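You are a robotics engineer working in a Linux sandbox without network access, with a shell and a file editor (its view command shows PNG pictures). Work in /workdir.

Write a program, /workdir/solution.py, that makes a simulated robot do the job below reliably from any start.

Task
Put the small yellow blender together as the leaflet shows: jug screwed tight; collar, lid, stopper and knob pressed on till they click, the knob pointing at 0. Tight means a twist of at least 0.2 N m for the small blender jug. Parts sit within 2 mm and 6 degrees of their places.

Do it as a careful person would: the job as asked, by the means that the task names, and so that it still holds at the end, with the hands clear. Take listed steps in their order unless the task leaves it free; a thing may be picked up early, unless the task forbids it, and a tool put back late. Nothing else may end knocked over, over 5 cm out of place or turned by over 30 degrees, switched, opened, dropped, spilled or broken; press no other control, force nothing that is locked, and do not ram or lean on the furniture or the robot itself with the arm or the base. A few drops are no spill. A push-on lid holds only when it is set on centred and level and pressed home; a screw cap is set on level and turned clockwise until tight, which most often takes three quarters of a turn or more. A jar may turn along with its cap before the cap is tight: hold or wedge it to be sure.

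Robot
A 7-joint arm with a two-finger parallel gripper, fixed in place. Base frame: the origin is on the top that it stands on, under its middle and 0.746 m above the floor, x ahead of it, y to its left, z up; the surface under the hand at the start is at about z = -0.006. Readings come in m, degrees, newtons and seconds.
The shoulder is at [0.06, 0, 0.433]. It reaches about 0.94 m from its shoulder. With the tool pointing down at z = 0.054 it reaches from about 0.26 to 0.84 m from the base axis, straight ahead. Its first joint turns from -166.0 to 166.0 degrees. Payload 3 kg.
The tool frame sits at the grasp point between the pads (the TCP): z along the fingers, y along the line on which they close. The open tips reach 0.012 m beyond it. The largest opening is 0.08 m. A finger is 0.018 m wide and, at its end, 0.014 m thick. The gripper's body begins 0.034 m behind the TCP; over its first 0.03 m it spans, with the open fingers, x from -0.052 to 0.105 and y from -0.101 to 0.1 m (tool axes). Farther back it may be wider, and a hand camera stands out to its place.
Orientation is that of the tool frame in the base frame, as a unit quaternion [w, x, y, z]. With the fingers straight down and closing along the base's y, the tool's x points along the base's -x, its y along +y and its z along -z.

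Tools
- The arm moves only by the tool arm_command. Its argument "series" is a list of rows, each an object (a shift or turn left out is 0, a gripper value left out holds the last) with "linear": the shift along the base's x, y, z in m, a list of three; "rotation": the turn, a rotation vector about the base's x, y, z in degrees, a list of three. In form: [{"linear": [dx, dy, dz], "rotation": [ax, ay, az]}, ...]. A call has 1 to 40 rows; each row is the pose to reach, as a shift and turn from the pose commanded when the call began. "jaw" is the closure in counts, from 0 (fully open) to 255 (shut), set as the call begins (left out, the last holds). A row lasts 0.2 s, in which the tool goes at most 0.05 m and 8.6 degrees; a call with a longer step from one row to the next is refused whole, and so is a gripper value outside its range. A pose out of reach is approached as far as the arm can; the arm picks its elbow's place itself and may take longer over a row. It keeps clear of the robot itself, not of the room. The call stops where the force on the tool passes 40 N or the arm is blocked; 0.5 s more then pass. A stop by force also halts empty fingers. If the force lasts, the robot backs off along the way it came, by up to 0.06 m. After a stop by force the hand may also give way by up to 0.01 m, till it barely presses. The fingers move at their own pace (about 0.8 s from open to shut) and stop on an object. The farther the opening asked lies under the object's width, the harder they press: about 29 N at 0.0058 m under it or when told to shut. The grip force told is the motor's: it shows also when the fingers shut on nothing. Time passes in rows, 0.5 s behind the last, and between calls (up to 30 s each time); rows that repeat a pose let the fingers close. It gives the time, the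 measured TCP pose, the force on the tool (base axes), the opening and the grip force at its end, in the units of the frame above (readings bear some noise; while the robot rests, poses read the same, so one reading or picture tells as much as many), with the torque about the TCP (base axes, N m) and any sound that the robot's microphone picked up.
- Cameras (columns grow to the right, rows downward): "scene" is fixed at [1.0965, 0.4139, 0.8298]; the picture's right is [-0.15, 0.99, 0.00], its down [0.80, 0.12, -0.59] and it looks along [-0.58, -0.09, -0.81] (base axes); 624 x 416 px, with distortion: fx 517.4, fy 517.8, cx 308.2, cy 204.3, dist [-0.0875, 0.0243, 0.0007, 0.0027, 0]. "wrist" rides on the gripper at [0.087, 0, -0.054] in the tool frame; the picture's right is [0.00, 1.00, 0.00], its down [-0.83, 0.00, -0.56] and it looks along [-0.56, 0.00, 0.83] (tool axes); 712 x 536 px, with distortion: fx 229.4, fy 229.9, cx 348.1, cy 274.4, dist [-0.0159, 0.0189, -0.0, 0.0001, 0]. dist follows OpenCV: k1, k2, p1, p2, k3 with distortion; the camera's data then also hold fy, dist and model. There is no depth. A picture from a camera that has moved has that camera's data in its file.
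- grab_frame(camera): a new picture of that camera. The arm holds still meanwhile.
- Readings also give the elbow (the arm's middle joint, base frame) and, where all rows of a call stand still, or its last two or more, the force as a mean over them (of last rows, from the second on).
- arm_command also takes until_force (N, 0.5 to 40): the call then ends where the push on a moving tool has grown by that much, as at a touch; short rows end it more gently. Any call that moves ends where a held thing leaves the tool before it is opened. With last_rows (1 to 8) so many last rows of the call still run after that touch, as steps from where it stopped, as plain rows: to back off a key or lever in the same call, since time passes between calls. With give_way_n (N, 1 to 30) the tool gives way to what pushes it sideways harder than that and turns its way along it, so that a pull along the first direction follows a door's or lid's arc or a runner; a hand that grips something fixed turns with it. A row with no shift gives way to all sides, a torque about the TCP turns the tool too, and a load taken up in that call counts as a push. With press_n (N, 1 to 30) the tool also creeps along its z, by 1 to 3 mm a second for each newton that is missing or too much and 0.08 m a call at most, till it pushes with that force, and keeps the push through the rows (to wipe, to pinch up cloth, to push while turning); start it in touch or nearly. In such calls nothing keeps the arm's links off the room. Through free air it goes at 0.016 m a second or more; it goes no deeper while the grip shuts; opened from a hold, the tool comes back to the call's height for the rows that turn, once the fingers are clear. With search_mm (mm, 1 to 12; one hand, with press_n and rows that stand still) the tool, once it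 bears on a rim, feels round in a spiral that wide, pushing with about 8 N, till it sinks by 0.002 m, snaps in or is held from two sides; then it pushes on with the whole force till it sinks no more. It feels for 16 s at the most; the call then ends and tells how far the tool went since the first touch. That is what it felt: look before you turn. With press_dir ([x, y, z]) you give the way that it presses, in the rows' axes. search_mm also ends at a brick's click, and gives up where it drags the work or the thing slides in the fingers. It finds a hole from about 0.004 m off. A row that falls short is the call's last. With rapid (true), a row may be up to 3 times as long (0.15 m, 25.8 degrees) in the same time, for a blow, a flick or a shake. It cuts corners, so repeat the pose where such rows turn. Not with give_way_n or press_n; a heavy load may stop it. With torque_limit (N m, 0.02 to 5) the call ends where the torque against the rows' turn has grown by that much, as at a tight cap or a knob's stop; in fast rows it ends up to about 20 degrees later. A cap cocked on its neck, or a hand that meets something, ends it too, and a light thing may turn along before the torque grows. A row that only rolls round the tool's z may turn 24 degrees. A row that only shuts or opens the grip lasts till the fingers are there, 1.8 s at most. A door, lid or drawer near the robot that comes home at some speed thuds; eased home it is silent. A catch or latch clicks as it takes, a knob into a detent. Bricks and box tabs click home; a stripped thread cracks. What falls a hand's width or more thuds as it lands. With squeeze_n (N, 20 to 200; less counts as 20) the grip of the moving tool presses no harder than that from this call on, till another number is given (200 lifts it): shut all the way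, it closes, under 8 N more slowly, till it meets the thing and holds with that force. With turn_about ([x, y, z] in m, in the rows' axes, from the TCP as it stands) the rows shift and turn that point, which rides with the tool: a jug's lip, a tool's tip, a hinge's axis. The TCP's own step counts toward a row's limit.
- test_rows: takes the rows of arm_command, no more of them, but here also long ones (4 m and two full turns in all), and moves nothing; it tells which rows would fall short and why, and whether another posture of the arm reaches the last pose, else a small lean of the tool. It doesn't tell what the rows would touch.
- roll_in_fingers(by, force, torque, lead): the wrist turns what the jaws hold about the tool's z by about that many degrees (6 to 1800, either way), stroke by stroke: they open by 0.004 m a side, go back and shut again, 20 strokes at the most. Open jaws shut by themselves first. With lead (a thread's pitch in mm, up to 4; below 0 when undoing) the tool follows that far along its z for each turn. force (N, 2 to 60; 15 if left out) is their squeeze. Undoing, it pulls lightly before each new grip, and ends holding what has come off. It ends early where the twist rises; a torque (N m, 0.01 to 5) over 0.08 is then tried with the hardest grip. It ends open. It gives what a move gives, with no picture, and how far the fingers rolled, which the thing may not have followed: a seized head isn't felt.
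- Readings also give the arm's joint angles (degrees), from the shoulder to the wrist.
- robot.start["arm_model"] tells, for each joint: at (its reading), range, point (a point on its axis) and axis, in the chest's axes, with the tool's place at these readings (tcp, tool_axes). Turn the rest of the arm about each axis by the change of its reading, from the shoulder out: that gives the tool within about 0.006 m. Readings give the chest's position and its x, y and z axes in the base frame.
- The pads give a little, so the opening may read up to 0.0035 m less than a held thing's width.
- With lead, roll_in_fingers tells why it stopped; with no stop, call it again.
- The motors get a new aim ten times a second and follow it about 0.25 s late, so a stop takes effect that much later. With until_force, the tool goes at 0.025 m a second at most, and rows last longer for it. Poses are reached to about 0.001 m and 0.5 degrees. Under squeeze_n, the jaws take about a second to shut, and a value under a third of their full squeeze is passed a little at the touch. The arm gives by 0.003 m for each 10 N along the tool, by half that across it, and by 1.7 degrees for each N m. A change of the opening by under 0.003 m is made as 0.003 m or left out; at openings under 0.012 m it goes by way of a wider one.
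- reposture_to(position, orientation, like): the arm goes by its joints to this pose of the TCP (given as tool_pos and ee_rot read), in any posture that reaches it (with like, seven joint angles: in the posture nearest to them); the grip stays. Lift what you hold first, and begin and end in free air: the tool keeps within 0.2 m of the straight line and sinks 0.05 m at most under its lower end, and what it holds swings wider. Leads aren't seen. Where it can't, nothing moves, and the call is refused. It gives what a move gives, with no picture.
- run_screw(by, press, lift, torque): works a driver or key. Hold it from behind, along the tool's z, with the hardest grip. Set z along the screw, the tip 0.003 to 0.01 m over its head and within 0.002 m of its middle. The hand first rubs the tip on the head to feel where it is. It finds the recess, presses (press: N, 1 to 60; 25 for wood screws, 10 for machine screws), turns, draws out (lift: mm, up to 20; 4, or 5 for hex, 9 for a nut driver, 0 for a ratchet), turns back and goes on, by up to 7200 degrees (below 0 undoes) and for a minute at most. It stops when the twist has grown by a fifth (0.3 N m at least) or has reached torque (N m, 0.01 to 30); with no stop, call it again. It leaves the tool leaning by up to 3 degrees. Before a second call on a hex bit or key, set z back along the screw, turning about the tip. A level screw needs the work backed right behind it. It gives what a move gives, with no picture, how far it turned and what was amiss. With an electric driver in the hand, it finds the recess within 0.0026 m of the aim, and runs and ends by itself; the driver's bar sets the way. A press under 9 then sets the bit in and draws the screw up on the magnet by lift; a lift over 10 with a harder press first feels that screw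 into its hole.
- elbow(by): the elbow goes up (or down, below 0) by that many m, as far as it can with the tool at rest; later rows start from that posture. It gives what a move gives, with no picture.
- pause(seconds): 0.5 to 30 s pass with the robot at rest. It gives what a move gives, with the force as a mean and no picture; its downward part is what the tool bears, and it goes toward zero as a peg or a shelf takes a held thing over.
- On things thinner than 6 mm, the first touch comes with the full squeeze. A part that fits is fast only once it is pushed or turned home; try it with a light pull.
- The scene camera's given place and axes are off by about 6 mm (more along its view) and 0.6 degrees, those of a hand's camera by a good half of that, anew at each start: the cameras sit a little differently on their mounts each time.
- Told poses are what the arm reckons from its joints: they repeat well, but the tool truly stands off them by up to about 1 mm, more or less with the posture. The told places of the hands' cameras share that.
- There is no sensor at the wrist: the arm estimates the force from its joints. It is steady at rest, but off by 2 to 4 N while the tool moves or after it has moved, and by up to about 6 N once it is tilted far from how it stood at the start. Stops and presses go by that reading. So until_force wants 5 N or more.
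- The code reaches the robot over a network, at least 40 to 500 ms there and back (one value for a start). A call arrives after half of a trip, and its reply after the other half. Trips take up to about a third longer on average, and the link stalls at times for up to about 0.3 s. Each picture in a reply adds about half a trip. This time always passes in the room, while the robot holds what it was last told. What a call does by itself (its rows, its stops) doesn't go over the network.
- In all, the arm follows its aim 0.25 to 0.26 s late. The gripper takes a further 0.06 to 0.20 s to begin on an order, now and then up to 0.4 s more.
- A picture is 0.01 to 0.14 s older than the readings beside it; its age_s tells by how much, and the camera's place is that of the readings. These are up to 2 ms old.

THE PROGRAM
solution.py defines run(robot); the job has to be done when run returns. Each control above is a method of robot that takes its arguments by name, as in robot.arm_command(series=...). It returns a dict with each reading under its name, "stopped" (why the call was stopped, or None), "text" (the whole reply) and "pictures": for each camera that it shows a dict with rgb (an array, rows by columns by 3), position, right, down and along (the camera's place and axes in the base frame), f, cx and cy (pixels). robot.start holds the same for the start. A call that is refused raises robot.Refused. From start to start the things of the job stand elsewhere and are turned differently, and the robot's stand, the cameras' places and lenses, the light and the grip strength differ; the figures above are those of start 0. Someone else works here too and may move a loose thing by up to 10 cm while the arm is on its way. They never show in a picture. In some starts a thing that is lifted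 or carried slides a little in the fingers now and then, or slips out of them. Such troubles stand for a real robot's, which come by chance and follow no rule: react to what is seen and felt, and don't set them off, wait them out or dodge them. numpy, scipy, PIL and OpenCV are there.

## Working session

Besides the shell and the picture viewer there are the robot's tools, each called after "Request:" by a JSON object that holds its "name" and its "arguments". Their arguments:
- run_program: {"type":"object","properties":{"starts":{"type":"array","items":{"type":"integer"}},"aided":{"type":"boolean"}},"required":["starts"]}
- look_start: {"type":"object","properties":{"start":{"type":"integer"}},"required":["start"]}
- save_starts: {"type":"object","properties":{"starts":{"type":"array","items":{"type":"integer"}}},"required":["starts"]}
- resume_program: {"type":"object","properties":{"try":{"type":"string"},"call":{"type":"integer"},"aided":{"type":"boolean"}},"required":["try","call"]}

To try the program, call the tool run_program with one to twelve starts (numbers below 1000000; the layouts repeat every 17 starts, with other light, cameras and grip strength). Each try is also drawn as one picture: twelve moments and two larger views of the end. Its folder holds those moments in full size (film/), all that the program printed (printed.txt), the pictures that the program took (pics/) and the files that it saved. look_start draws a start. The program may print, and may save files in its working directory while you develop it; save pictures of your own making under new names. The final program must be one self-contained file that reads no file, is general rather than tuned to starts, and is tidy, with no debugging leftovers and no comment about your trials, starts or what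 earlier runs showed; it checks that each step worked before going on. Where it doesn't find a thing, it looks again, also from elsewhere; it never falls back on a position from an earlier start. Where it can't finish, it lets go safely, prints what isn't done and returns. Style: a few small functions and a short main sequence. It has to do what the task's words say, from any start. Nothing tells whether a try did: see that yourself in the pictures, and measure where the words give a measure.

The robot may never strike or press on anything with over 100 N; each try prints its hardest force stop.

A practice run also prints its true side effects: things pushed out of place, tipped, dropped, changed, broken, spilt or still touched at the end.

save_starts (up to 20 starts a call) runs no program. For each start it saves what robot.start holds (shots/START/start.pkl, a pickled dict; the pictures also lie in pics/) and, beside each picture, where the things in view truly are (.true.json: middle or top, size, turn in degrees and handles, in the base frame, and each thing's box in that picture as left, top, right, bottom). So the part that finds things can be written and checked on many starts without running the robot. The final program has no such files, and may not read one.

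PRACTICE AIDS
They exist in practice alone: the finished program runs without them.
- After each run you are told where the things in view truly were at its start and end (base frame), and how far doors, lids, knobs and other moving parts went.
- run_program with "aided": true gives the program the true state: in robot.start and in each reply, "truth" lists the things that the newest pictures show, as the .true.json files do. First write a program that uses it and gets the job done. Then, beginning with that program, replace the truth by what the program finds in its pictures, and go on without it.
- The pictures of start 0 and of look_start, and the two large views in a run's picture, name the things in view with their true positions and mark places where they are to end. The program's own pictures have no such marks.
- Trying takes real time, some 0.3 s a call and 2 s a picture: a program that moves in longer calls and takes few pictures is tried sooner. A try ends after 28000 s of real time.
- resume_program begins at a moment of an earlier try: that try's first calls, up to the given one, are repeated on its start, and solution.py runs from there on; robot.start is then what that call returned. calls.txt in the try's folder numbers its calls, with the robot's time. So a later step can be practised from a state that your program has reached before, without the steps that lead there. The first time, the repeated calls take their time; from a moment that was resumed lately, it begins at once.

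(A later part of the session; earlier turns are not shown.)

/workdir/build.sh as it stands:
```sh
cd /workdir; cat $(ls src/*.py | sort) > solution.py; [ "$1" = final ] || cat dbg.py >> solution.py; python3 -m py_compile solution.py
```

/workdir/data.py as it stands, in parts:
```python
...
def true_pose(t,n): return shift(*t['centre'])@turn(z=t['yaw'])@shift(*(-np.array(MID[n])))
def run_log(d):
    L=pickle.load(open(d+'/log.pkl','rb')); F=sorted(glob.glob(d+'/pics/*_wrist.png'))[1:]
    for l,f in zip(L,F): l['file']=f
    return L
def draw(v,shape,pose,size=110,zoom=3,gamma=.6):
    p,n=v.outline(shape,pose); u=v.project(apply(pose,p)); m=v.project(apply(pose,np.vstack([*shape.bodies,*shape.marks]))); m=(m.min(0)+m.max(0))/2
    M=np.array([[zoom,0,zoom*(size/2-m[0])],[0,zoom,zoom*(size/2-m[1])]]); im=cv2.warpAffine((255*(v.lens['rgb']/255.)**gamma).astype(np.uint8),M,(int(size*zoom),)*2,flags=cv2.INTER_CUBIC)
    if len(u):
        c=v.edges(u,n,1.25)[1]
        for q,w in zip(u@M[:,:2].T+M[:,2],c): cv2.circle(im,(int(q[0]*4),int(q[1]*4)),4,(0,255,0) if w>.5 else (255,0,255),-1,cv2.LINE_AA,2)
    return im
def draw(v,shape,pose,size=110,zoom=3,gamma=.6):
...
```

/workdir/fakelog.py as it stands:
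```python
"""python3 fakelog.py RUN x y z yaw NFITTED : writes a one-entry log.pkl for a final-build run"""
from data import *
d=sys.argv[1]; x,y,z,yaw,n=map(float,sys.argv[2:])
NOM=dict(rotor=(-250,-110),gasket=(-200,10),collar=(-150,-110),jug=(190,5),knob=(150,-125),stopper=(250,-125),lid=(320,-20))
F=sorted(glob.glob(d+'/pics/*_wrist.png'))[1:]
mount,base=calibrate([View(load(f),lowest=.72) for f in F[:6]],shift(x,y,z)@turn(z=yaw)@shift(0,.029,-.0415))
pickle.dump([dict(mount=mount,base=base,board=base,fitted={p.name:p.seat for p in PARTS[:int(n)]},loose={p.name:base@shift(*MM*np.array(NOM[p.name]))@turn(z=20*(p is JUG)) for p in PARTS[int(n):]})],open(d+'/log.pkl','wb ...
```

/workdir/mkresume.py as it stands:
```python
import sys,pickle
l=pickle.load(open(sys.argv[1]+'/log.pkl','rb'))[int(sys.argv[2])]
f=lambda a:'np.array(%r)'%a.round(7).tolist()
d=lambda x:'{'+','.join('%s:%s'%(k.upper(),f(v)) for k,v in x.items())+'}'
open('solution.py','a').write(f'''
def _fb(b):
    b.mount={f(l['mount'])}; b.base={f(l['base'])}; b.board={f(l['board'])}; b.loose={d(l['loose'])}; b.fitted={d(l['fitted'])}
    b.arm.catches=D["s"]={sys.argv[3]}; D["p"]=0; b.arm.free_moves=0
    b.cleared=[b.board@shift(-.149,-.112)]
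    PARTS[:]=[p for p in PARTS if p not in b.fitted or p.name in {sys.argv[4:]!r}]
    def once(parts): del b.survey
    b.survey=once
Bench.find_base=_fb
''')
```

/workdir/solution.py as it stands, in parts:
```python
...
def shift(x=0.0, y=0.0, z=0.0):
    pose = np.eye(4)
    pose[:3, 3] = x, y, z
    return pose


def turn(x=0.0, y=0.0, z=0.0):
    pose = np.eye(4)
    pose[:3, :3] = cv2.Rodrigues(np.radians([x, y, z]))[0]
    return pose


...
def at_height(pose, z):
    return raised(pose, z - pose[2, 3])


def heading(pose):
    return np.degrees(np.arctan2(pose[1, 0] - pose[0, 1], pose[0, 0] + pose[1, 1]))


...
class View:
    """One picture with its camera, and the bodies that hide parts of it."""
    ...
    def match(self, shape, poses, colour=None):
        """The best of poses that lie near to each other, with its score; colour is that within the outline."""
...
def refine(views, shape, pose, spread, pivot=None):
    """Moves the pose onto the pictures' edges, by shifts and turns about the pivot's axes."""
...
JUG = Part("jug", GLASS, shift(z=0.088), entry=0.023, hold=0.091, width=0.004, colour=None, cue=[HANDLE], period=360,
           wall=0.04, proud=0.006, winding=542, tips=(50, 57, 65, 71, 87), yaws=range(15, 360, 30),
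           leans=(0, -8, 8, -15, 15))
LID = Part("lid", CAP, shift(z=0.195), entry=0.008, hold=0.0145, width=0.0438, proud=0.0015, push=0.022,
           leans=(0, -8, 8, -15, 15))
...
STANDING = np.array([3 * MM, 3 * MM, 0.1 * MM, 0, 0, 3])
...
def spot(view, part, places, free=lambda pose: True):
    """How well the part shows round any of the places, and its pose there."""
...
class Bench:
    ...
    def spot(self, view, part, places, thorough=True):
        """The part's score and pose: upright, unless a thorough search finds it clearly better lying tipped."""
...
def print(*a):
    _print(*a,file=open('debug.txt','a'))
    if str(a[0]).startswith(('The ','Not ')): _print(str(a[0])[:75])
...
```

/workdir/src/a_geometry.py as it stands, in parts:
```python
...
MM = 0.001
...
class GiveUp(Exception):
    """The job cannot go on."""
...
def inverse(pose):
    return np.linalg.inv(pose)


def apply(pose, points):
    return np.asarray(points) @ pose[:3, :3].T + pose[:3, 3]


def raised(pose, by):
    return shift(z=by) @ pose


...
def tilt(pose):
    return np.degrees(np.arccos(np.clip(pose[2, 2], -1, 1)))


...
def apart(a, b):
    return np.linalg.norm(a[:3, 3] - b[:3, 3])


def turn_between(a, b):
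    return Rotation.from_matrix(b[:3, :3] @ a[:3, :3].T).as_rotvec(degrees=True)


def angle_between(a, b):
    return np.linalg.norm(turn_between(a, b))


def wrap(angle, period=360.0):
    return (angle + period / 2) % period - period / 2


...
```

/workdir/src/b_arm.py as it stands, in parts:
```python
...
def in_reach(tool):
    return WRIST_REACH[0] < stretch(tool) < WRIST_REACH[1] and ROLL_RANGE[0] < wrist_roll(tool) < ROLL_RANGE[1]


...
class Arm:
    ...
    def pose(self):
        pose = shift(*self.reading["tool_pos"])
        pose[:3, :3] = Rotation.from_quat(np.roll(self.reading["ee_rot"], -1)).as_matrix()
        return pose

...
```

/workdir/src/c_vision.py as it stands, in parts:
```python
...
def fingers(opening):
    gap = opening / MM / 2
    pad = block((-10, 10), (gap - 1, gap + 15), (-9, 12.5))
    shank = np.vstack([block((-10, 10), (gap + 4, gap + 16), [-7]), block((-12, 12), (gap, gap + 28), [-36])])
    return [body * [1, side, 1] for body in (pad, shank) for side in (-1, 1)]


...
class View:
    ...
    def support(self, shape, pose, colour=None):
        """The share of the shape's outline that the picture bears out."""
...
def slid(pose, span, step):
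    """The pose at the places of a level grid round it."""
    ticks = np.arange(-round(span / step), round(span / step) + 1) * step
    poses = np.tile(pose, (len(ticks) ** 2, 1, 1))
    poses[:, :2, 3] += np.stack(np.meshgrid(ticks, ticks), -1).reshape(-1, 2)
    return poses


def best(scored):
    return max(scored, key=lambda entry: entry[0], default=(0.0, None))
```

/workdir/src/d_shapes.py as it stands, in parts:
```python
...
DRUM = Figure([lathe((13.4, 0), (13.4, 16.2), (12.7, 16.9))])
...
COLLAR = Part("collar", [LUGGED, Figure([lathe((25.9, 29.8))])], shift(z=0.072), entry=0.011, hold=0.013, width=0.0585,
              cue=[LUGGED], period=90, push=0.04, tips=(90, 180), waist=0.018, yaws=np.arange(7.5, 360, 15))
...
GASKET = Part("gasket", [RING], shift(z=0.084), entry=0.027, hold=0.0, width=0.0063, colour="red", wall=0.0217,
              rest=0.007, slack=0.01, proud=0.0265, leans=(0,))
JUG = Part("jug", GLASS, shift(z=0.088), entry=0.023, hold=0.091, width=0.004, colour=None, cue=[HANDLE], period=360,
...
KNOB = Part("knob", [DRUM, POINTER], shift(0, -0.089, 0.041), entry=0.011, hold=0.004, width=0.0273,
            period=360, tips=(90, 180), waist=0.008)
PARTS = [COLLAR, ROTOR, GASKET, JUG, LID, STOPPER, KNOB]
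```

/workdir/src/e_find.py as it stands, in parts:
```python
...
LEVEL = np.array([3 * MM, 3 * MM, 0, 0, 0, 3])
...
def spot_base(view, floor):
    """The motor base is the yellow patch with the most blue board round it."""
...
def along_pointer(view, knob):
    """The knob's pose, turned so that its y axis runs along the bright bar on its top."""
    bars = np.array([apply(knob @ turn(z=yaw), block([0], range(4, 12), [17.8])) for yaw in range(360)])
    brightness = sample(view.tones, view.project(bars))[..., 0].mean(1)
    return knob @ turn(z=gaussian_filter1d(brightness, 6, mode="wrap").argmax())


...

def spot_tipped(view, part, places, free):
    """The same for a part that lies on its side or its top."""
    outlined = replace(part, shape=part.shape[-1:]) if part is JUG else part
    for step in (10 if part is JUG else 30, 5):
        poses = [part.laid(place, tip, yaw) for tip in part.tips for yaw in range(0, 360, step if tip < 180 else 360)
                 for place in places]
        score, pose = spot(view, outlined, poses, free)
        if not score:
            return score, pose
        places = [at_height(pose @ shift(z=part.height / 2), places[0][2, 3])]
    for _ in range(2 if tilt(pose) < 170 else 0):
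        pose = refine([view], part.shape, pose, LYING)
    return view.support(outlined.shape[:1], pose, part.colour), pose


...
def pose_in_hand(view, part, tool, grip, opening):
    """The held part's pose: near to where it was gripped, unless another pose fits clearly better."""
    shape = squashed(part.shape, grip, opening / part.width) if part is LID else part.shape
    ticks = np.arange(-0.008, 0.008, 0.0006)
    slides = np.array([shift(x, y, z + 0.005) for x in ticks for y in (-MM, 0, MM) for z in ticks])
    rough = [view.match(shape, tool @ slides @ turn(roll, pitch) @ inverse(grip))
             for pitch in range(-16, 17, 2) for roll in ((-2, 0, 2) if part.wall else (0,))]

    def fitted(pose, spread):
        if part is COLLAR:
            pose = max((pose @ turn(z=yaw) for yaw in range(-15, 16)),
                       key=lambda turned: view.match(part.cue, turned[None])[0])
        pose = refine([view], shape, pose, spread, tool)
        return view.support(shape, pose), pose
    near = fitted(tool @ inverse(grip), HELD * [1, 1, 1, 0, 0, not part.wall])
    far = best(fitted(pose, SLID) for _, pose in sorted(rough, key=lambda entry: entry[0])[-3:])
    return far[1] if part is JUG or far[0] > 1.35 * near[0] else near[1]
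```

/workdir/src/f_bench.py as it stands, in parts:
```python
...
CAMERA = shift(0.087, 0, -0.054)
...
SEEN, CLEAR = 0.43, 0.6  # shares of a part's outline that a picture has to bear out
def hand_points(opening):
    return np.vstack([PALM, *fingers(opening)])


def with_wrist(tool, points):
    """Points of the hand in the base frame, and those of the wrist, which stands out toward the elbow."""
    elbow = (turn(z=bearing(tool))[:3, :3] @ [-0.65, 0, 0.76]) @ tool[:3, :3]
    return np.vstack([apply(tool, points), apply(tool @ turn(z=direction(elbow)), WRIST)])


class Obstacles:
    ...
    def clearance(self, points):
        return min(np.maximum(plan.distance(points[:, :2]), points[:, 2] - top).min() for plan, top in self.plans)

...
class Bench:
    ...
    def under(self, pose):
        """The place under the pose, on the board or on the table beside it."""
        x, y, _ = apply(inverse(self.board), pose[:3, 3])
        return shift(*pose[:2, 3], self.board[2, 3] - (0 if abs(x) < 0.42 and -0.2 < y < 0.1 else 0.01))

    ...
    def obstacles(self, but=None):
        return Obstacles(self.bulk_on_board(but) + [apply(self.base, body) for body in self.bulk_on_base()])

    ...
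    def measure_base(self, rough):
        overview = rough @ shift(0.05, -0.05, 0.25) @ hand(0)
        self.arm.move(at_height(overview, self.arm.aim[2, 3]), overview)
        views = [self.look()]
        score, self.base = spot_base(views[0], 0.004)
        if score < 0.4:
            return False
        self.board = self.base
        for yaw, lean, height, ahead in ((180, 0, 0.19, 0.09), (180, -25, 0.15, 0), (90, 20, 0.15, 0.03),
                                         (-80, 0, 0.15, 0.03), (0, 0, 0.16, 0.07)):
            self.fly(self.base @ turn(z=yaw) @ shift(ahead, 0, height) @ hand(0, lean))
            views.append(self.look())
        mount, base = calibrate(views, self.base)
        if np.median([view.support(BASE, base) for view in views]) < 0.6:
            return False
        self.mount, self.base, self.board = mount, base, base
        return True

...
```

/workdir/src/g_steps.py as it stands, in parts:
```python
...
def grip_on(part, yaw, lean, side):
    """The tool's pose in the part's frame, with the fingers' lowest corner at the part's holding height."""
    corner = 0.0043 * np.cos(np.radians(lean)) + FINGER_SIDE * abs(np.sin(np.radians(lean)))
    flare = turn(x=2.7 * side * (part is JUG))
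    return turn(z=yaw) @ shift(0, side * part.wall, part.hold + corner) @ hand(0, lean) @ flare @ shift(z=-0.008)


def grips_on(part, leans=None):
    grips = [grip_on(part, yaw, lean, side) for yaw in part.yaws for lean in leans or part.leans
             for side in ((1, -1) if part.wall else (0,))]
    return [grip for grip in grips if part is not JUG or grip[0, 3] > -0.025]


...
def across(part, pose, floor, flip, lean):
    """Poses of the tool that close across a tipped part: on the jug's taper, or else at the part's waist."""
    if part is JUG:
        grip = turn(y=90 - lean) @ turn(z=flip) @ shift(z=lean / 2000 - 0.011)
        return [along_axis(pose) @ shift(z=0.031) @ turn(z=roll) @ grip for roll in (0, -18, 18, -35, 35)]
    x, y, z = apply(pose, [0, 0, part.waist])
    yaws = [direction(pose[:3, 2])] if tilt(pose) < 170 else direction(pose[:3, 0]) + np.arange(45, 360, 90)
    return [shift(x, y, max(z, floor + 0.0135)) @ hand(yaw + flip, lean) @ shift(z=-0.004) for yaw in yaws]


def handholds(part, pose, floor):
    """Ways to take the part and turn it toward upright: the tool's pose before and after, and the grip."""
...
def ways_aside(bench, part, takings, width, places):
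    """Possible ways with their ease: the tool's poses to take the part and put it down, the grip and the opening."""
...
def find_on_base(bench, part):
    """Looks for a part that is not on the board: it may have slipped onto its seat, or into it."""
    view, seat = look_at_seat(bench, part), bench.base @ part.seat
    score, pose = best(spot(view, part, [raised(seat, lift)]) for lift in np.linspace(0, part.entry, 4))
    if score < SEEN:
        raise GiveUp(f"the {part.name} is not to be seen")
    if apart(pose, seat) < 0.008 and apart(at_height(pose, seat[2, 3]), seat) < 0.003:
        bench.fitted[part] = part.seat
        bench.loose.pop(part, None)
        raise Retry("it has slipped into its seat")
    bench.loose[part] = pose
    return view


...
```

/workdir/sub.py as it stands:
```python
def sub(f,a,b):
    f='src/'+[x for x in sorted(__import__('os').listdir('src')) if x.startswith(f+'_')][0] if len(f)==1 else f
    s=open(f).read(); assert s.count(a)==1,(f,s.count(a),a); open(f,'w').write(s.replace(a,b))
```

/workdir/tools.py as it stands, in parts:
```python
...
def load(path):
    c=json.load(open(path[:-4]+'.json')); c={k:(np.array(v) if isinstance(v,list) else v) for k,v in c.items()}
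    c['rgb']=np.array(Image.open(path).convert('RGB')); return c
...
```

Request:
{"name": "resume_program", "arguments": {"try": "089_start179", "call": 114}}

```text
start 179: the program ran to its end; ended at 356 s after 43 calls; force stops 0; side effects: none; picture: runs/090_start179/film.png
truly, at the start (base frame, m): yellow motor base middle [0.416, 0.386, 0.05], turned 53.0 degrees; steel rotor middle [0.329, 0.138, 0.028], turned 53.0 degrees; rubber gasket middle [0.264, 0.251, 0.017], turned 53.0 degrees; screw collar middle [0.39, 0.218, 0.024], turned 65.0 degrees; small blender jug middle [0.499, 0.538, 0.066], turned 73.0 degrees; small jug lid middle [0.604, 0.646, 0.022], turned 53.0 degrees; white stopper middle [0.644, 0.527, 0.02], turned 53.0 degrees; speed knob middle [0.584, 0.447, 0.017], turned 103.0 degrees; blue drying board middle [0.433, 0.374, 0.008], turned 53.0 degrees; small blender leaflet middle [0.215, 0.583, 0.131], turned 57.0 degrees
truly, at the end (base frame, m): yellow motor base middle [0.416, 0.385, 0.05], turned 52.0 degrees; steel rotor middle [0.393, 0.402, 0.101], turned 57.0 degrees; rubber gasket middle [0.394, 0.402, 0.094], turned 54.0 degrees; screw collar middle [0.393, 0.403, 0.096], turned 49.0 degrees; small blender jug middle [0.388, 0.383, 0.154], turned 75.0 degrees; small jug lid middle [0.604, 0.646, 0.022], turned 53.0 degrees; white stopper middle [0.644, 0.527, 0.02], turned 53.0 degrees; speed knob middle [0.584, 0.447, 0.017], turned 103.0 degrees; blue drying board middle [0.433, 0.373, 0.008], turned 53.0 degrees; small blender leaflet middle [0.215, 0.583, 0.131], turned 57.0 degrees
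catches 1 pops 1
```

```bash
cd /workdir && cut -c1-330 runs/090_start179/debug.txt; echo; grep -h -A1 "stroke 5[3-9]" runs/07[4]*/debug.txt runs/081*/debug.txt | grep stroke | cut -c1-210 | head -12
```

```text
  jug on base [   0.     -0.      5.85 -155.67] base [-0.19  0.22  0.26]
  rim 0.0508 [-3.4, 0.3, 4.3] 199
    heard pop t 283.0 rows 22 ['torque_limit']
   stroke 306 [-0.02] [-1.7  1.2  4.8]
    heard snap t 289.5 rows 2 ['jaw']
  jug on base [  0.    -0.     2.25 -94.9 ] base [-0.29  0.07 -0.24]
  rim 0.0511 [-2.4, -0.2, 4.5] 199
   stroke 544 [0.03 0.13 0.1  0.19 0.26 0.24 0.29 0.32 0.31 0.33 0.36 0.6  1.04] [ 0.7 -0.7  8.6]
  jug on base [-0.    0.   -0.06 23.52] base [-0.73 -0.58 -0.99]
  inspect 0.88 [ 1.07  0.07 24.19] base [-1.69 -0.65 -0.45]

   stroke 544 [-0.08  0.1   0.17  0.05  0.07  0.23  0.16  0.    0.36  0.35  0.35  0.55  0.87] [-1.6 -1.   6.4]
   stroke 542 [0.25 0.39 0.44 0.49 0.49 0.52 0.54 0.57 0.56 0.53 0.58 1.03] [-0.6 -0.1  9.7]
   stroke 542 [0.24 0.2  0.27 0.27 0.3  0.38 0.26 0.44 0.39 0.42 0.45 0.95] [2.1 2.2 2.6]
   stroke 544 [0.04 0.11 0.15 0.23 0.28 0.33 0.34 0.34 0.32 0.3  0.28 0.43 0.81] [-0.5 -0.7  5.8]
   stroke 543 [0.42 0.41 0.38 0.29 0.42 0.47 0.56 0.58 0.55 0.56 0.52 0.74 1.55] [-1.1 -0.9 11.9]
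   stroke 544 [0.02 0.16 0.19 0.13 0.08 0.23 0.29 0.35 0.39 0.37 0.33 0.69 1.11] [-0.7 -1.1  4.8]
   stroke 546 [-0.06  0.03  0.1   0.11  0.11  0.2   0.2   0.25  0.25  0.21  0.25  0.43  0.69  0.74] [-4.1 -1.   4.4]
   stroke 544 [0.01 0.06 0.16 0.15 0.22 0.26 0.27 0.23 0.29 0.27 0.32 0.66 1.08] [0.3 0.  7.7]
   stroke 542 [0.11 0.2  0.28 0.31 0.41 0.31 0.32 0.32 0.4  0.54 0.48 0.85] [-2.7 -3.3  6.8]
   stroke 544 [0.06 0.17 0.16 0.17 0.27 0.27 0.29 0.33 0.34 0.34 0.33 0.55 1.13] [0.  3.4 3.5]
   stroke 544 [-0.16  0.17  0.12  0.12  0.09  0.11  0.19  0.28  0.24  0.2   0.27  0.35  0.76] [-0.9 -2.8  3.6]
   stroke 544 [0.4  0.49 0.45 0.46 0.59 0.58 0.62 0.65 0.73 0.69 0.63 0.8  1.32] [-0.1 -0.7 12.1]
```

```bash
cd /workdir && sed -n '/^def along_pointer/,/^def spot(/p' solution.py | grep -v '^$' | tail -22; grep -n -A2 "^HANDLE\|^GLASS" solution.py | head -8; python3 - <<'E'
from data import *
d='runs/089_start179'
l=pickle.load(open(d+'/log.pkl','rb'))[0]
F=sorted(glob.glob(d+'/pics/*.png'))[2:]
C=[int(x.split()[0]) for x in open(d+'/calls.txt') if 'grab' in x]
P=dict(zip(C,F)); I=[]
T=true_pose(dict(centre=[.499,.538,.066],yaw=73),'jug'); T=at_height(T,l['base'][2,3])
V={c:View(load(P[c]),l['mount'],lowest=.72) for c in (92,94,97,105)}
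s,p=spot(V[92],JUG,[shift(*T[:3,3])]); q=refine([V[92],V[94]],JUG.shape,p,STANDING)
print(s,heading(p),heading(q),(q-T)[:3,3]*1e3)
for c in (92,94): print([round(V[c].match(JUG.cue,(shift(*q[:3,3])@turn(z=y))[None])[0],2).item() for y in range(40,100,3)])
I=[draw(V[c],JUG.shape,q,None,400) for c in (92,94)]+[cv2.resize(V[97].lens['rgb'][:400,150:550],(400,400))]
cv2.imwrite('m179.png',np.hstack([cv2.resize(i,(400,400)) for i in I])[...,::-1])
E
```

```text
def along_pointer(view, knob):
    """The knob's pose, turned so that its y axis runs along the bright bar on its top."""
    bars = np.array([apply(knob @ turn(z=yaw), block([0], range(4, 12), [17.8])) for yaw in range(360)])
    brightness = sample(view.tones, view.project(bars))[..., 0].mean(1)
    return knob @ turn(z=gaussian_filter1d(brightness, 6, mode="wrap").argmax())
def pin_down(view, part, pose):
    if part is KNOB:
        pose = along_pointer(view, refine([view], [DRUM], pose, LEVEL))
    elif part.cue:
        pose = max((pose @ turn(z=yaw) for yaw in np.arange(0, part.period, 3)),
                   key=lambda turned: view.match(part.cue, slid(turned, MM, MM / 2), "plain")[0])
    pose = refine([view], part.shape, pose, LEVEL)
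    return view.support(part.shape[:1], pose, part.colour), pose
def spot(view, part, places, free=lambda pose: True):
537:GLASS = [Figure([lathe((44.1, 115))]), Figure([lathe((40.3, 115))]), Figure([BOWL, lathe((24.8, 17), (24.8, 0))])]
538:HANDLE = Figure(tube(5.8, (-48, 0, 104), (-64, 0, 104), (-73, 0, 101), (-76, 0, 92), (-74, 0, 66), (-64, 0, 56)),
539-                [BOWL])
540-CAP = [Figure([lathe((45.5, 8.1), (45.5, 12.3)), lathe((21.7, 13), (21.7, 26))]), Figure([lathe((15.9, 25.6))])]
0.54045343 74.32351489533902 75.83775128886445 [ 0.9   0.15 -0.61]Traceback (most recent call last):
  File "<stdin>", line 11, in <module>
AttributeError: 'float' object has no attribute 'item'
```

View /workdir/m179.png

```text
The path /workdir/m179.png does not exist. Please provide a valid path.
```

```bash
cd /workdir && sed -n '94,117p' runs/089_start179/calls.txt | awk '{printf "%s:%s%s ",$1,$2,($4=="grab_frame"?"G":"")}'; python3 - <<'E'
from data import *
d='runs/089_start179'
F=sorted(glob.glob(d+'/pics/*.png'))[2:]
C=[int(x.split()[0]) for x in open(d+'/calls.txt') if 'grab' in x]
P=dict(zip(C,F))
I=[cv2.resize((255*(load(P[c])['rgb'][:420,140:560]/255.)**.7).astype(np.uint8),(330,330)) for c in (94,97,105,109,116)]
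cv2.imwrite('m179.png',np.hstack(I)[...,::-1])
E
```

```text
94:199.7G 95:211.7 96:213.9 97:214.2G 98:215.6 99:218.8 100:220.6 101:222.0 102:223.6 103:229.6 104:231.2 105:231.5G 106:235.9 107:239.5 108:241.4 109:241.8G 110:246.2 111:250.4 112:253.3 113:254.8 114:256.9 115:260.3 116:260.6G 117:263.0 
```

View /workdir/m179.png

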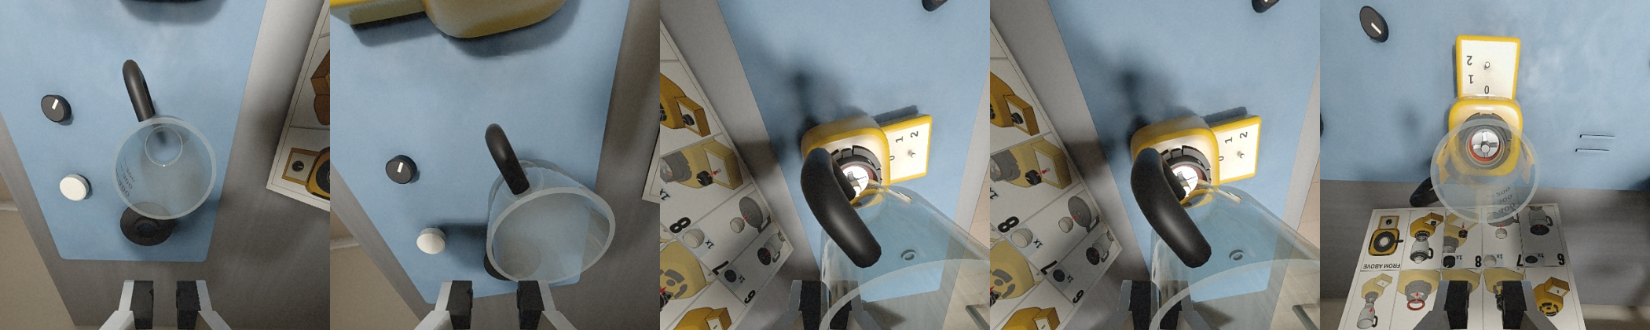

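```bash
cd /workdir && cat > t5.py <<'E'
from data import *
def hy(view,pose):
    S=[view.match(JUG.cue,(pose@turn(z=y))[None])[0] for y in range(-40,41)]
    return int(np.argmax(S)-40), round(float(max(S)),2), round(float(S[40]),2)
out=[]
for d in sorted(glob.glob('runs/074*')+glob.glob('runs/081*')+glob.glob('runs/064*')):
    L=run_log(d); l=[l for l in L if l['tag']=='grip_as_seen' and l['part']=='jug']
    if not l: continue
    l=l[-1]
    v=View(load(l['file']),l['mount'],[apply(l['tool'],b) for b in fingers(l['opening'])],.72)
    p=pose_in_hand(v,JUG,l['tool'],l['grip'],l['opening'])
    first=[x for x in open(d+'/debug.txt') if 'jug on base' in x]
    out.append((hy(v,p), round(wrap(float(first[0].split(']')[0].split()[-1])+178)) if first else None))
print(out)
d='runs/089_start179'
l=pickle.load(open(d+'/log.pkl','rb'))[0]
F=sorted(glob.glob(d+'/pics/*.png'))[2:]
C=[int(x.split()[0]) for x in open(d+'/calls.txt') if 'grab' in x]
P=dict(zip(C,F))
for c in (105,109):
    v=View(load(P[c]),l['mount']); tool=v.told@inverse(CAMERA)
    v=View(load(P[c]),l['mount'],[apply(tool,b) for b in fingers(.003)],.72)
    grip=min(grips_on(JUG),key=lambda g:angle_between(l['base']@JUG.seat@turn(z=542)@g,tool)+1000*apart(l['base']@JUG.seat@turn(z=542)@g,tool))
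    p=pose_in_hand(v,JUG,tool,grip,.003); print(hy(v,p),turn_between(tool@inverse(grip),p),v.support(JUG.shape,p))
E
python3 t5.py
```

```text
[((-2, 0.58, 0.18), -2), ((1, 0.47, 0.34), 1), ((3, 0.69, 0.21), 4), ((2, 0.6, 0.22), 1), ((-2, 0.37, 0.06), -2), ((-3, 0.31, 0.16), -2), ((0, 0.63, 0.63), 1), ((0, 0.33, 0.33), 2), ((-2, 0.3, 0.16), -2), ((-1, 0.39, 0.17), -1), ((0, 0.53, 0.53), 1), ((-1, 0.45, 0.4), None), ((0, 0.58, 0.58), 1), ((-1, 0.58, 0.21), -3), ((0, 0.44, 0.44), 0), ((-2, 0.59, 0.13), -2), ((-2, 0.38, 0.21), -1), ((-2, 0.45, 0.06), -2), ((2, 0.47, 0.14), 1), ((-1, 0.57, 0.45), -2), ((-2, 0.47, 0.21), -2), ((-1, 0.41, 0.1), -1), ((0, 0.55, 0.55), 1), ((1, 0.59, 0.35), 1), ((-2, 0.48, 0.18), -2), ((-2, 0.45, 0.1), -2), ((1, 0.47, 0.26), 1), ((-3, 0.67, 0.05), -2), ((-3, 0.51, 0.1), -2), ((-3, 0.46, 0.09), -5), ((-3, 0.59, 0.11), -2), ((-3, 0.41, 0.14), -2), ((-1, 0.56, 0.45), -2), ((-2, 0.4, 0.14), -3)]
(-40, 0.0, 0.0) [-4.06 -2.57  3.81] 0.41777766
(-40, 0.0, 0.0) [-2.98 -1.8   2.65] 0.4447232
```

```bash
cd /workdir && python3 - <<'E'
s=open('t5.py').read()
s=s[:s.index('out=[]')]+s[s.index("d='runs/089"):]
s+='''    S=[v.match(JUG.cue,(p@turn(z=y))[None])[0] for y in range(-180,180)]; y=np.argmax(S)-180
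    print(y,max(S),wrap(heading(p@turn(z=y))-heading(l['base'])), grip[:3,3]*1e3, apart(l['base']@JUG.seat@turn(z=542)@grip,tool),angle_between(l['base']@JUG.seat@turn(z=542)@grip,tool))
'''
s=s.replace("grips_on(JUG)","[grip_on(JUG,y,n,1) for y in JUG.yaws for n in JUG.leans]+[grip_on(JUG,y,n,-1) for y in JUG.yaws for n in JUG.leans]").replace("+1000*apart(l['base']@JUG.seat@turn(z=542)@g,tool)","+5000*apart(raised(l['base']@JUG.seat@turn(z=542)@g,.048),tool)")
exec(s)
E
```

```text
(-23, 0.17, -0.01) [-4.52 -4.02  3.48] 0.34708884
97 0.2493903944404457 -137.80599362423072 [-29.34 -27.76 104.42] 0.11212943348019011 66.55541339031784
(-20, 0.17, 0.02) [-3.77 -6.05  4.57] 0.32244182
84 0.24111386824754563 -149.68068737374267 [-29.34 -27.76 104.42] 0.11227510642346858 66.24261946568046
```

```bash
cd /workdir && python3 - <<'E'
s=open('t5.py').read()
exec(s[:s.index('out=[]')]+s[s.index("d='runs/089"):s.index('for c in (105')])
T=at_height(true_pose(dict(centre=[.499,.538,.066],yaw=73),'jug'),l['base'][2,3])
t0=View(load(P[97])).told@inverse(CAMERA); g0=inverse(T)@raised(t0,-JUG.approach)
grip=min(grips_on(JUG),key=lambda g:angle_between(g,g0)+1000*apart(g,g0)); print(g0[:3,3]*1e3,grip[:3,3]*1e3,angle_between(grip,g0))
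for c in (105,109):
    v=View(load(P[c]),l['mount']); tool=v.told@inverse(CAMERA)
    v=View(load(P[c]),l['mount'],[apply(tool,b) for b in fingers(.003)],.72)
    p=pose_in_hand(v,JUG,tool,grip,.003); print(hy(v,p),turn_between(tool@inverse(grip),p),v.support(JUG.shape,p),(inverse(l['base'])@p)[:3,3]*1e3,heading(inverse(l['base'])@p))
    print([round(v.match(JUG.cue,(p@turn(z=y))[None])[0].__float__(),2) for y in range(-40,41,3)])
E
```

```text
[-111.61  -83.22  108.47] [  8.45 -39.54 105.2 ] 54.295067271565976
(-40, 0.0, 0.0) [-2.5  -2.46  2.4 ] 0.4467608 [ 55.73 133.49 134.87] -122.67126539377345
[0.0, 0.0, 0.0, 0.0, 0.0, 0.0, 0.0, 0.0, 0.0, 0.0, 0.0, 0.0, 0.0, 0.0, 0.0, 0.0, 0.0, 0.0, 0.0, 0.0, 0.0, 0.0, 0.0, 0.0, 0.0, 0.0, 0.0]
(-40, 0.0, 0.0) [-2.89 -1.8   2.65] 0.41117936 [ 55.93 133.69 135.55] -122.05347262825258
[0.0, 0.0, 0.0, 0.0, 0.0, 0.0, 0.0, 0.0, 0.0, 0.0, 0.0, 0.0, 0.0, 0.0, 0.0, 0.0, 0.0, 0.0, 0.0, 0.0, 0.0, 0.0, 0.0, 0.0, 0.0, 0.0, 0.0]
```

```bash
cd /workdir && cat > t6.py <<'E'
s=open('t5.py').read()
exec(s[:s.index('out=[]')]+s[s.index("d='runs/089"):s.index('for c in (105')])
k=pickle.load(open('runs/090_start179/log.pkl','rb'))[-1]; CAM=inverse(k['tool'])@View(load(sorted(glob.glob('runs/090_start179/pics/*_wrist.png'))[-1])).told
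T=at_height(true_pose(dict(centre=[.499,.538,.066],yaw=73),'jug'),l['base'][2,3])
t0=View(load(P[97])).told@inverse(CAM); g0=inverse(T)@raised(t0,-JUG.approach)
grip=min(grips_on(JUG),key=lambda g:angle_between(g,g0)+1000*apart(g,g0)); print(g0[:3,3]*1e3,grip[:3,3]*1e3,angle_between(grip,g0))
for c in (105,109):
    v=View(load(P[c]),l['mount']); tool=v.told@inverse(CAM)
    v=View(load(P[c]),l['mount'],[apply(tool,b) for b in fingers(.003)],.72)
    p=pose_in_hand(v,JUG,tool,grip,.003); print(hy(v,p),turn_between(tool@inverse(grip),p),v.support(JUG.shape,p),(inverse(l['base'])@p)[:3,3]*1e3,heading(inverse(l['base'])@p))
    print([round(v.match(JUG.cue,(p@turn(z=y))[None])[0].__float__(),2) for y in range(-40,41,3)])
E
python3 t6.py
```

```text
[-19.61 -35.86 103.7 ] [-10.45 -39.   103.29] 14.823525268773414
(20, 0.44, 0.12) [-0.12  0.29 -0.57] 0.7913857 [ -1.51   0.36 135.28] -178.65034081827775
[0.0, 0.02, -0.0, -0.0, 0.01, -0.0, 0.01, -0.03, 0.05, 0.06, 0.05, -0.02, -0.06, 0.12, 0.04, 0.0, 0.03, 0.35, -0.11, -0.02, 0.44, 0.09, 0.13, 0.1, 0.1, 0.02, -0.02]
(19, 0.49, 0.06) [-0.29  0.32  0.78] 0.78834355 [ -1.46  -0.19 135.53] -176.78003798100474
[0.0, 0.02, -0.01, 0.0, -0.02, -0.0, 0.04, -0.01, 0.06, 0.06, 0.16, -0.04, -0.02, 0.1, 0.0, 0.1, 0.13, 0.0, -0.1, -0.02, 0.01, 0.19, 0.09, 0.2, 0.07, 0.01, -0.04]
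```

```bash
cd /workdir && python3 - <<'E'
s=open('t6.py').read(); exec(s[:s.index('for c in (105,109):\n    v=View(load(P[c]),l')])
for c in (92,94,97):
    v=View(load(P[c]),l['mount'],lowest=.72)
    sc,p=spot(v,JUG,[shift(*T[:3,3])]); print(c,sc,heading(p),(p-T)[:3,3]*1e3,[round(float(v.match(JUG.cue,slid(shift(*p[:3,3])@turn(z=y),MM,MM/2),'plain')[0]),2) for y in range(46,90,3)])
E
cat sub.py
```

```text
[-19.61 -35.86 103.7 ] [-10.45 -39.   103.29] 14.823525268773414
92 0.54045343 74.32351489533902 [ 0.88 -1.43  0.  ] [0.0, 0.0, 0.0, 0.0, 0.0, 0.0, 0.0, 0.0, 0.37, 0.47, 0.02, -0.02, 0.07, 0.03, 0.0]
94 0.85642314 58.192423087588985 [ 0.75 -0.04  0.  ] [0.01, 0.01, 0.02, 0.03, 0.05, 0.07, 0.19, 0.25, 0.27, 0.51, 0.13, 0.17, 0.14, 0.07, 0.04]
97 0.84974074 76.17324555947377 [1.16 0.03 0.  ] [-0.0, -0.01, -0.0, -0.0, -0.01, 0.12, 0.08, 0.09, 0.06, 0.7, 0.13, 0.04, 0.06, 0.03, 0.01]
def sub(f,a,b):
    f='src/'+[x for x in sorted(__import__('os').listdir('src')) if x.startswith(f+'_')][0] if len(f)==1 else f
    s=open(f).read(); assert s.count(a)==1,(f,s.count(a),a); open(f,'w').write(s.replace(a,b))
```

```bash
cd /workdir && grep -l "def pin_down" src/*; grep -l "def measure_base" src/*; grep -l "^GASKET = " src/*; python3 - <<'E'
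from sub import sub
import glob
def S(a,b):
    f=[f for f in glob.glob('src/*.py') if a in open(f).read()]; assert len(f)==1,(a,f); sub(f[0],a,b)
S('''        score, self.base = spot_base(views[0], 0.004)
''','''        score, self.base = best(spot_base(views[0], floor) for floor in np.arange(-0.018, 0.031, 0.008))
''')
S('''def pin_down(view, part, pose):
    if part is KNOB:
        pose = along_pointer(view, refine([view], [DRUM], pose, LEVEL))
    elif part.cue:
        pose = max((pose @ turn(z=yaw) for yaw in np.arange(0, part.period, 3)),
                   key=lambda turned: view.match(part.cue, slid(turned, MM, MM / 2), "plain")[0])
    pose = refine([view], part.shape, pose, LEVEL)
''','''def by_cue(view, part, pose, yaws, play=0.0, colour=None):
    """The pose, turned by that one of the yaws at which the part's lugs or its handle show best."""
    return max((pose @ turn(z=yaw) for yaw in yaws),
               key=lambda turned: view.match(part.cue, slid(turned, play, MM / 2), colour)[0])


def pin_down(view, part, pose):
    if part is KNOB:
        pose = along_pointer(view, refine([view], [DRUM], pose, LEVEL))
    if part is COLLAR:
        pose = by_cue(view, part, pose, range(0, part.period, 3), MM, "plain")
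    pose = refine([view], part.shape, pose, LEVEL)
    if part is JUG:
        pose = by_cue(view, part, pose, range(0, part.period, 3), MM, "plain")
''')
S('''            pose = max((pose @ turn(z=yaw) for yaw in range(-15, 16)),
                       key=lambda turned: view.match(part.cue, turned[None])[0])
''','''            pose = by_cue(view, part, pose, range(-15, 16))
''')
S('''    return far[1] if part is JUG or far[0] > 1.35 * near[0] else near[1]
''','''    if part is JUG:
        return by_cue(view, part, far[1], range(-25, 26))
    return far[1] if far[0] > 1.35 * near[0] else near[1]
''')
S('''rest=0.007, slack=0.01, proud=0.0265, leans=(0,))''','''rest=0.007, slack=0.01, proud=0.0265, tips=(35, 45, 55, 70), waist=0.002, leans=(0,))''')
S('''    """Looks for a part that is not on the board: it may have slipped onto its seat, or into it."""''',
  '''    """Looks for a part that is not on the board: it may have slipped onto the motor base, or into its seat."""''')
S('''    if score < SEEN:
        raise GiveUp(f"the {part.name} is not to be seen")
''','''    if score < SEEN and part is GASKET:
        score, pose = spot_tipped(view, part, slid(bench.base @ COLLAR.seat, 0.03, 0.03))
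    if score < SEEN:
        raise GiveUp(f"the {part.name} is not to be seen")
''')
S('def spot_tipped(view, part, places, free):','def spot_tipped(view, part, places, free=lambda pose: True):')
E
sed -n '/^def slid/,/^$/p' src/a_geometry.py; sed -n '/^class Part/,/^[A-Z]* = /p' src/*.py | grep -v '^$' | head -50; grep -h "^BASE_BULK\|^SEEN\|^CLEAR" -A1 src/*.py
python3 fakelog.py runs/089_start180 .497 .294 .046 39 2; python3 - <<'E'
from data import *
d='runs/089_start180'; l=pickle.load(open(d+'/log.pkl','rb'))[0]
F=sorted(glob.glob(d+'/pics/*_wrist.png'))
v=View(load(F[-1]),l['mount'],lowest=.72); t=time.time()
s,p=spot_tipped(v,GASKET,slid(l['base']@COLLAR.seat,.03,.03)); print(s,apply(p,[0,0,.0018])*1e3,tilt(p),time.time()-t)
class B(Bench):
    def __init__(s): s.base=s.board=l['base']; s.fitted={q:q.seat for q in PARTS[:2]}; s.loose={q:l['loose'][q.name] for q in PARTS[3:]}; s.barred=[]; s.cleared=[s.under(s.board@shift(-.149,-.112))]
b=B(); b.loose[GASKET]=p
H=handholds(GASKET,p,b.board[2,3]); O=b.obstacles(but=GASKET)
print([(round(O.clearance(with_wrist(h[0],hand_points(.066))),4),in_reach(h[0])) for h in H], len(ways_aside(b,GASKET,H,.066,b.cleared)))
E
```

```text
src/e_find.py
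src/f_bench.py
src/d_shapes.py
class Part:
    name: str
    shape: list
    seat: np.ndarray        # its pose on the motor base
    entry: float            # how far over the seat it begins to mate
    hold: float             # height of the fingertips on it
    width: float            # its thickness between the pads
    colour: str = "plain"
    cue: list = ()          # the figures that show its yaw
    period: float = 15.0    # turns by this angle fit the seat equally well
    wall: float = 0.0       # radius at which it is pinched; 0 grips it across
    rest: float = 0.0       # height of the stand that it is laid out on
    slack: float = 0.02     # how much wider than it the jaws open
    proud: float = 0.002    # how far over its seat it may still be when the hand feels it land
    winding: float = 0.0    # by how much it is turned clockwise after that
    push: float = None      # opening of the fingertips that press it home
    tips: tuple = ()        # tilts at which it may come to lie after a fall
    waist: float = 0.0      # height at which it is gripped then
    yaws: tuple = range(0, 360, 15)
    leans: tuple = (0, -8, 8, -15, 15, -22, 22, -30, 30, -40, 40)
    @cached_property
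    def bulk(self):
        return [np.vstack([body for figure in shape for body in figure.bodies])
                for shape in (self.shape, self.cue) if shape]
    def laid(self, place, tip, yaw):
        """Its pose with its middle over the place and its top tipped toward yaw."""
        pose = turn(z=yaw) @ turn(y=tip) @ turn(z=45) @ shift(z=-self.height / 2)
        return shift(*place[:3, 3]) @ raised(pose, -apply(pose, self.bulk[0])[:, 2].min())
    @property
    def height(self):
        return self.bulk[0][:, 2].max()
    @property
    def radius(self):
        return max(np.linalg.norm(body[:, :2], axis=1).max() for body in self.bulk)
    @property
    def approach(self):
        return self.height - self.hold + 0.03
HOUSING = np.vstack([block((-58, 58), (-58, 58), [0]), block((-48, 48), (-51, 51), [72])])
BASE_BULK = [HOUSING, lathe((38, 83)), block((-41, 41), (-118, -50), [41])]
LEAFLET_ZONE = [block((-320, 320), (115 + 25 * i, 450), [top]) for i, top in enumerate((55, 110, 165, 270))]
--
SEEN, CLEAR = 0.43, 0.6  # shares of a part's outline that a picture has to bear out

0.56046236 [451.56 301.35  98.35] 57.0912091708739 26.933202505111694
[(np.float64(0.0037), np.True_), (np.float64(0.0042), np.True_)] 14
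```

```bash
cd /workdir && grep -h -A4 "^def slid" src/*.py; bash build.sh && python3 mkresume.py runs/089_start180 0 1 && echo 'PARTS[:]=[GASKET,JUG]' >> solution.py
```

```text
def slid(pose, span, step):
    """The pose at the places of a level grid round it."""
    ticks = np.arange(-round(span / step), round(span / step) + 1) * step
    poses = np.tile(pose, (len(ticks) ** 2, 1, 1))
    poses[:, :2, 3] += np.stack(np.meshgrid(ticks, ticks), -1).reshape(-1, 2)
```

Request:
{"name": "resume_program", "arguments": {"try": "089_start180", "call": 111}}

```text
start 180: the program ran to its end; ended at 1163 s after 177 calls; force stops 0; side effects: none; picture: runs/091_start180/film.png
truly, at the start (base frame, m): yellow motor base middle [0.497, 0.294, 0.046], turned 39.0 degrees; steel rotor middle [0.353, 0.074, 0.023], turned 39.0 degrees; rubber gasket middle [0.317, 0.199, 0.013], turned 39.0 degrees; screw collar middle [0.431, 0.137, 0.019], turned 51.0 degrees; small blender jug middle [0.613, 0.422, 0.062], turned 59.0 degrees; small jug lid middle [0.741, 0.502, 0.017], turned 39.0 degrees; white stopper middle [0.752, 0.376, 0.016], turned 39.0 degrees; speed knob middle [0.674, 0.313, 0.013], turned 89.0 degrees; small blender leaflet middle [0.314, 0.535, 0.127], turned 46.0 degrees; blue drying board middle [0.511, 0.278, 0.004], turned 39.0 degrees
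truly, at the end (base frame, m): yellow motor base middle [0.497, 0.293, 0.046], turned 37.0 degrees; steel rotor middle [0.48, 0.317, 0.096], turned 30.0 degrees; rubber gasket middle [0.479, 0.318, 0.09], turned 80.0 degrees; screw collar middle [0.479, 0.317, 0.091], turned 35.0 degrees; small blender jug middle [0.463, 0.304, 0.15], turned 37.0 degrees; small jug lid middle [0.741, 0.502, 0.017], turned 39.0 degrees; white stopper middle [0.752, 0.376, 0.016], turned 39.0 degrees; speed knob middle [0.674, 0.313, 0.013], turned 89.0 degrees; blue drying board middle [0.511, 0.278, 0.004], turned 39.0 degrees; small blender leaflet middle [0.314, 0.535, 0.127], turned 46.0 degrees
The gasket: stopped in row 4: the held thing left the tool; the commanded p
The gasket: stopped in row 16: the held thing left the tool; the commanded 
catches 1 pops 1
```

```bash
cd /workdir && cut -c1-150 runs/091_start180/debug.txt | grep -v "inspect 0.[0-3]" | head -50
```

```text
  spot [241 #0] gasket 0.00 [-106.34   16.89    0.  ] 0
  spot [269 #1] gasket 0.00 [ 270.57 -263.01  -10.  ] 0
  spot [292 #2] gasket 0.00 [-179.17   37.77    7.  ] 0
  spot [315 #3] gasket 0.00 [102.88 -48.73   7.  ] 0
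  spot [338 #4] gasket 0.95 [-31.53  63.48  12.81] 69
  spot [379 #6] gasket 0.00 [-75.77  -3.3    0.  ] 0
  spot [394 #7] gasket 0.00 [ 275.61 -262.1   -10.  ] 0
  spot [418 #8] gasket 0.00 [-185.61    3.5     0.  ] 0
  spot [441 #9] gasket 0.00 [103.1  -49.29   7.  ] 0
  spot [464 #10] gasket 0.72 [-31.42  64.84  12.81] 69
  spot [504 #12] gasket 0.00 [-100.49   75.31    0.  ] 0
  spot [525 #13] gasket 0.00 [387.52   4.23   7.  ] 0
  spot [549 #14] gasket 0.00 [-177.81   39.04    0.  ] 0
  spot [572 #15] gasket 0.00 [102.3  -46.35   7.  ] 0
  spot [595 #16] gasket 0.67 [-39.56  64.31   9.55] 57
  spot [630 #18] gasket 0.08 [ -23.67 -126.87    7.  ] 0
  spot [651 #19] gasket 0.00 [390.5   -0.61   7.  ] 0
  spot [675 #20] gasket 0.00 [-176.44   37.77    7.  ] 0
  spot [697 #21] gasket 0.00 [103.5  -46.78   7.  ] 0
  spot [719 #22] gasket 0.67 [-39.35  65.05   9.55] 57
  spot [753 #24] gasket 0.00 [-19.17  81.68   0.  ] 0
  spot [766 #25] gasket 0.00 [ 275.07 -262.49  -10.  ] 0
  spot [789 #26] gasket 0.00 [-181.22    3.67    0.  ] 0
  spot [812 #27] gasket 0.00 [106.84 -40.03   7.  ] 0
  spot [836 #28] gasket 0.60 [-30.66  67.12  12.82] 70
  spot [867 #29] gasket 0.00 [ 92.4  -21.26   0.  ] 0
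  spot [897 #30] gasket 0.00 [54.47 80.47  7.  ] 0
  hold 0.0471 43.2 0
The gasket: stopped in row 4: the held thing left the tool; the commanded pose is now the measured one
  spot [960 #32] gasket 0.99 [-85.52   3.06   0.  ] 0
  spot [967 #33] gasket 0.99 [-85.82   3.2    0.  ] 0
  hold 0.0036 42.7 30
The gasket: stopped in row 16: the held thing left the tool; the commanded pose is now the measured one
  spot [990 #34] gasket 0.99 [-141.37  -89.95    0.  ] 0
  spot [998 #35] gasket 0.99 [-141.18  -90.04    0.  ] 0
  hold 0.0059 43.2 0
[1014 #36] GASKET yaw 2 lean 0 open 0.0059 F 43 dz -7.2
  in hand [ 0.01  1.58 -0.1 ] [-0.  0. -0.] 0.0058
  touch h 122.1 short 4.5 [0.07 0.01]
  inspect 0.68 [ 0.64  0.48 -1.61] base [-0.33  0.25  0.1 ]
  inspect 0.65 [ 0.48  0.32 -1.12] base [-0.22  0.23  0.02]
  spot [1036 #40] jug 0.82 [190.06   4.78   0.  ] 0
  hold 0.0037 43.1 3
[1053 #41] JUG yaw 5 lean 2 open 0.0037 F 43 dz 0.4
  in hand [ 0.32 -0.51  0.08] [-0.1  -0.09  1.27] 0.0036
  touch h 197.7 short 5.2 [-0.04 -0.45]
  jug on base [   0.      0.      6.49 -179.81] base [-0.32 -0.27 -0.1 ]
  rim 0.0513 [0.8, -0.6, 5.3] 199
    heard pop t 1098.6 rows 22 ['torque_limit']
   stroke 306 [-0.25] [-0.3 -0.1  5.6]
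```

```bash
cd /workdir && cat >> sub.py <<'E'
def S(a,b):
    import glob
    f=[f for f in glob.glob('src/*.py') if a in open(f).read()]; assert len(f)==1,(a,f); sub(f[0],a,b)
E
python3 - <<'E'
from sub import S
S('tips=(35, 45, 55, 70), waist=0.002, leans=(0,))','waist=0.002, leans=(0,))')
S('''        score, pose = spot_tipped(view, part, slid(bench.base @ COLLAR.seat, 0.03, 0.03))
''','''        leaning = replace(part, tips=(35, 45, 55, 70))
        score, pose = spot_tipped(view, leaning, slid(bench.base @ COLLAR.seat, 0.03, 0.03))
''')
S('''    """Shuts the jaws; on the soft lid only as far as it takes."""
    for width in (0.033, 0.0295) if part is LID else [0]:
''','''    """Shuts the jaws; across the soft lid or gasket only as far as it takes."""
    gentle = {LID: (0.033, 0.0295), GASKET: (0.046, 0.042, 0)} if arm.opening > 0.03 else {}
    for width in gentle.get(part, [0]):
''')
E
bash build.sh && python3 mkresume.py runs/089_start180 0 1 && echo 'PARTS[:]=[GASKET]' >> solution.py
```

```text
(no output)
```

Request:
{"name": "resume_program", "arguments": {"try": "089_start180", "call": 111}}

```text
start 180: the program ran to its end; ended at 671 s after 150 calls; force stops 0; side effects: none; picture: runs/092_start180/film.png
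truly, at the start (base frame, m): yellow motor base middle [0.497, 0.294, 0.046], turned 39.0 degrees; steel rotor middle [0.353, 0.074, 0.023], turned 39.0 degrees; rubber gasket middle [0.317, 0.199, 0.013], turned 39.0 degrees; screw collar middle [0.431, 0.137, 0.019], turned 51.0 degrees; small blender jug middle [0.613, 0.422, 0.062], turned 59.0 degrees; small jug lid middle [0.741, 0.502, 0.017], turned 39.0 degrees; white stopper middle [0.752, 0.376, 0.016], turned 39.0 degrees; speed knob middle [0.674, 0.313, 0.013], turned 89.0 degrees; small blender leaflet middle [0.314, 0.535, 0.127], turned 46.0 degrees; blue drying board middle [0.511, 0.278, 0.004], turned 39.0 degrees
truly, at the end (base frame, m): yellow motor base middle [0.497, 0.294, 0.046], turned 39.0 degrees; steel rotor middle [0.48, 0.317, 0.096], turned 33.0 degrees; rubber gasket middle [0.524, 0.365, 0.028], turned 51.0 degrees; screw collar middle [0.479, 0.317, 0.091], turned 39.0 degrees; small blender jug middle [0.613, 0.422, 0.062], turned 59.0 degrees; small jug lid middle [0.741, 0.502, 0.017], turned 39.0 degrees; white stopper middle [0.752, 0.376, 0.016], turned 39.0 degrees; speed knob middle [0.674, 0.313, 0.013], turned 89.0 degrees; blue drying board middle [0.511, 0.278, 0.004], turned 39.0 degrees; small blender leaflet middle [0.314, 0.535, 0.127], turned 46.0 degrees
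The gasket: stopped in row 3: the held thing left the tool; the commanded p
The gasket: stopped in row 3: the held thing left the tool; the commanded p
The gasket: stopped in row 3: the held thing left the tool; the commanded p
The gasket: stopped in row 3: the held thing left the tool; the commanded p
Not done: gasket (the gasket is not to be seen)
catches 1 pops 0
```

```bash
cd /workdir && cut -c1-150 runs/092_start180/debug.txt | grep -v "inspect 0.[0-3]\|gasket 0.0" | head -20
```

```text
  spot [285 #7] gasket 0.20 [-70.8  50.6   7. ] 0
  hold 0.0476 6.6 0
The gasket: stopped in row 3: the held thing left the tool; the commanded pose is now the measured one
  spot [382 #17] gasket 0.15 [-69.42  50.78   7.  ] 0
  hold 0.048 7.8 23
The gasket: stopped in row 3: the held thing left the tool; the commanded pose is now the measured one
  spot [469 #27] gasket 0.17 [-70.25  49.81   7.  ] 0
  hold 0.0477 7.1 23
The gasket: stopped in row 3: the held thing left the tool; the commanded pose is now the measured one
  spot [557 #37] gasket 0.17 [-70.72  48.85   7.  ] 0
  hold 0.0476 6.3 0
The gasket: stopped in row 3: the held thing left the tool; the commanded pose is now the measured one
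  spot [622 #44] gasket 0.13 [93.34  3.95  0.  ] 0
  spot [630 #45] gasket 0.10 [ 89.73 -18.88   7.  ] 0
Not done: gasket (the gasket is not to be seen)
```

```bash
cd /workdir && sed -n '128,146p' runs/092_start180/calls.txt | awk '{printf "%s:%s%s ",$1,$2,($4=="grab_frame"?"G":"")}'; head -2 runs/092_start180/calls.txt
```

```text
128:285.0 129:285.1G 130:290.1 131:290.2G 132:296.5 133:297.8 134:297.9G 135:319.8 136:325.0 137:326.1 138:329.3 139:330.8 140:332.1 141:333.0 142:335.0 143:336.3 144:341.5 145:342.7 146:342.8G 1 1.4 s arm_command
2 1.4 s grab_frame
```

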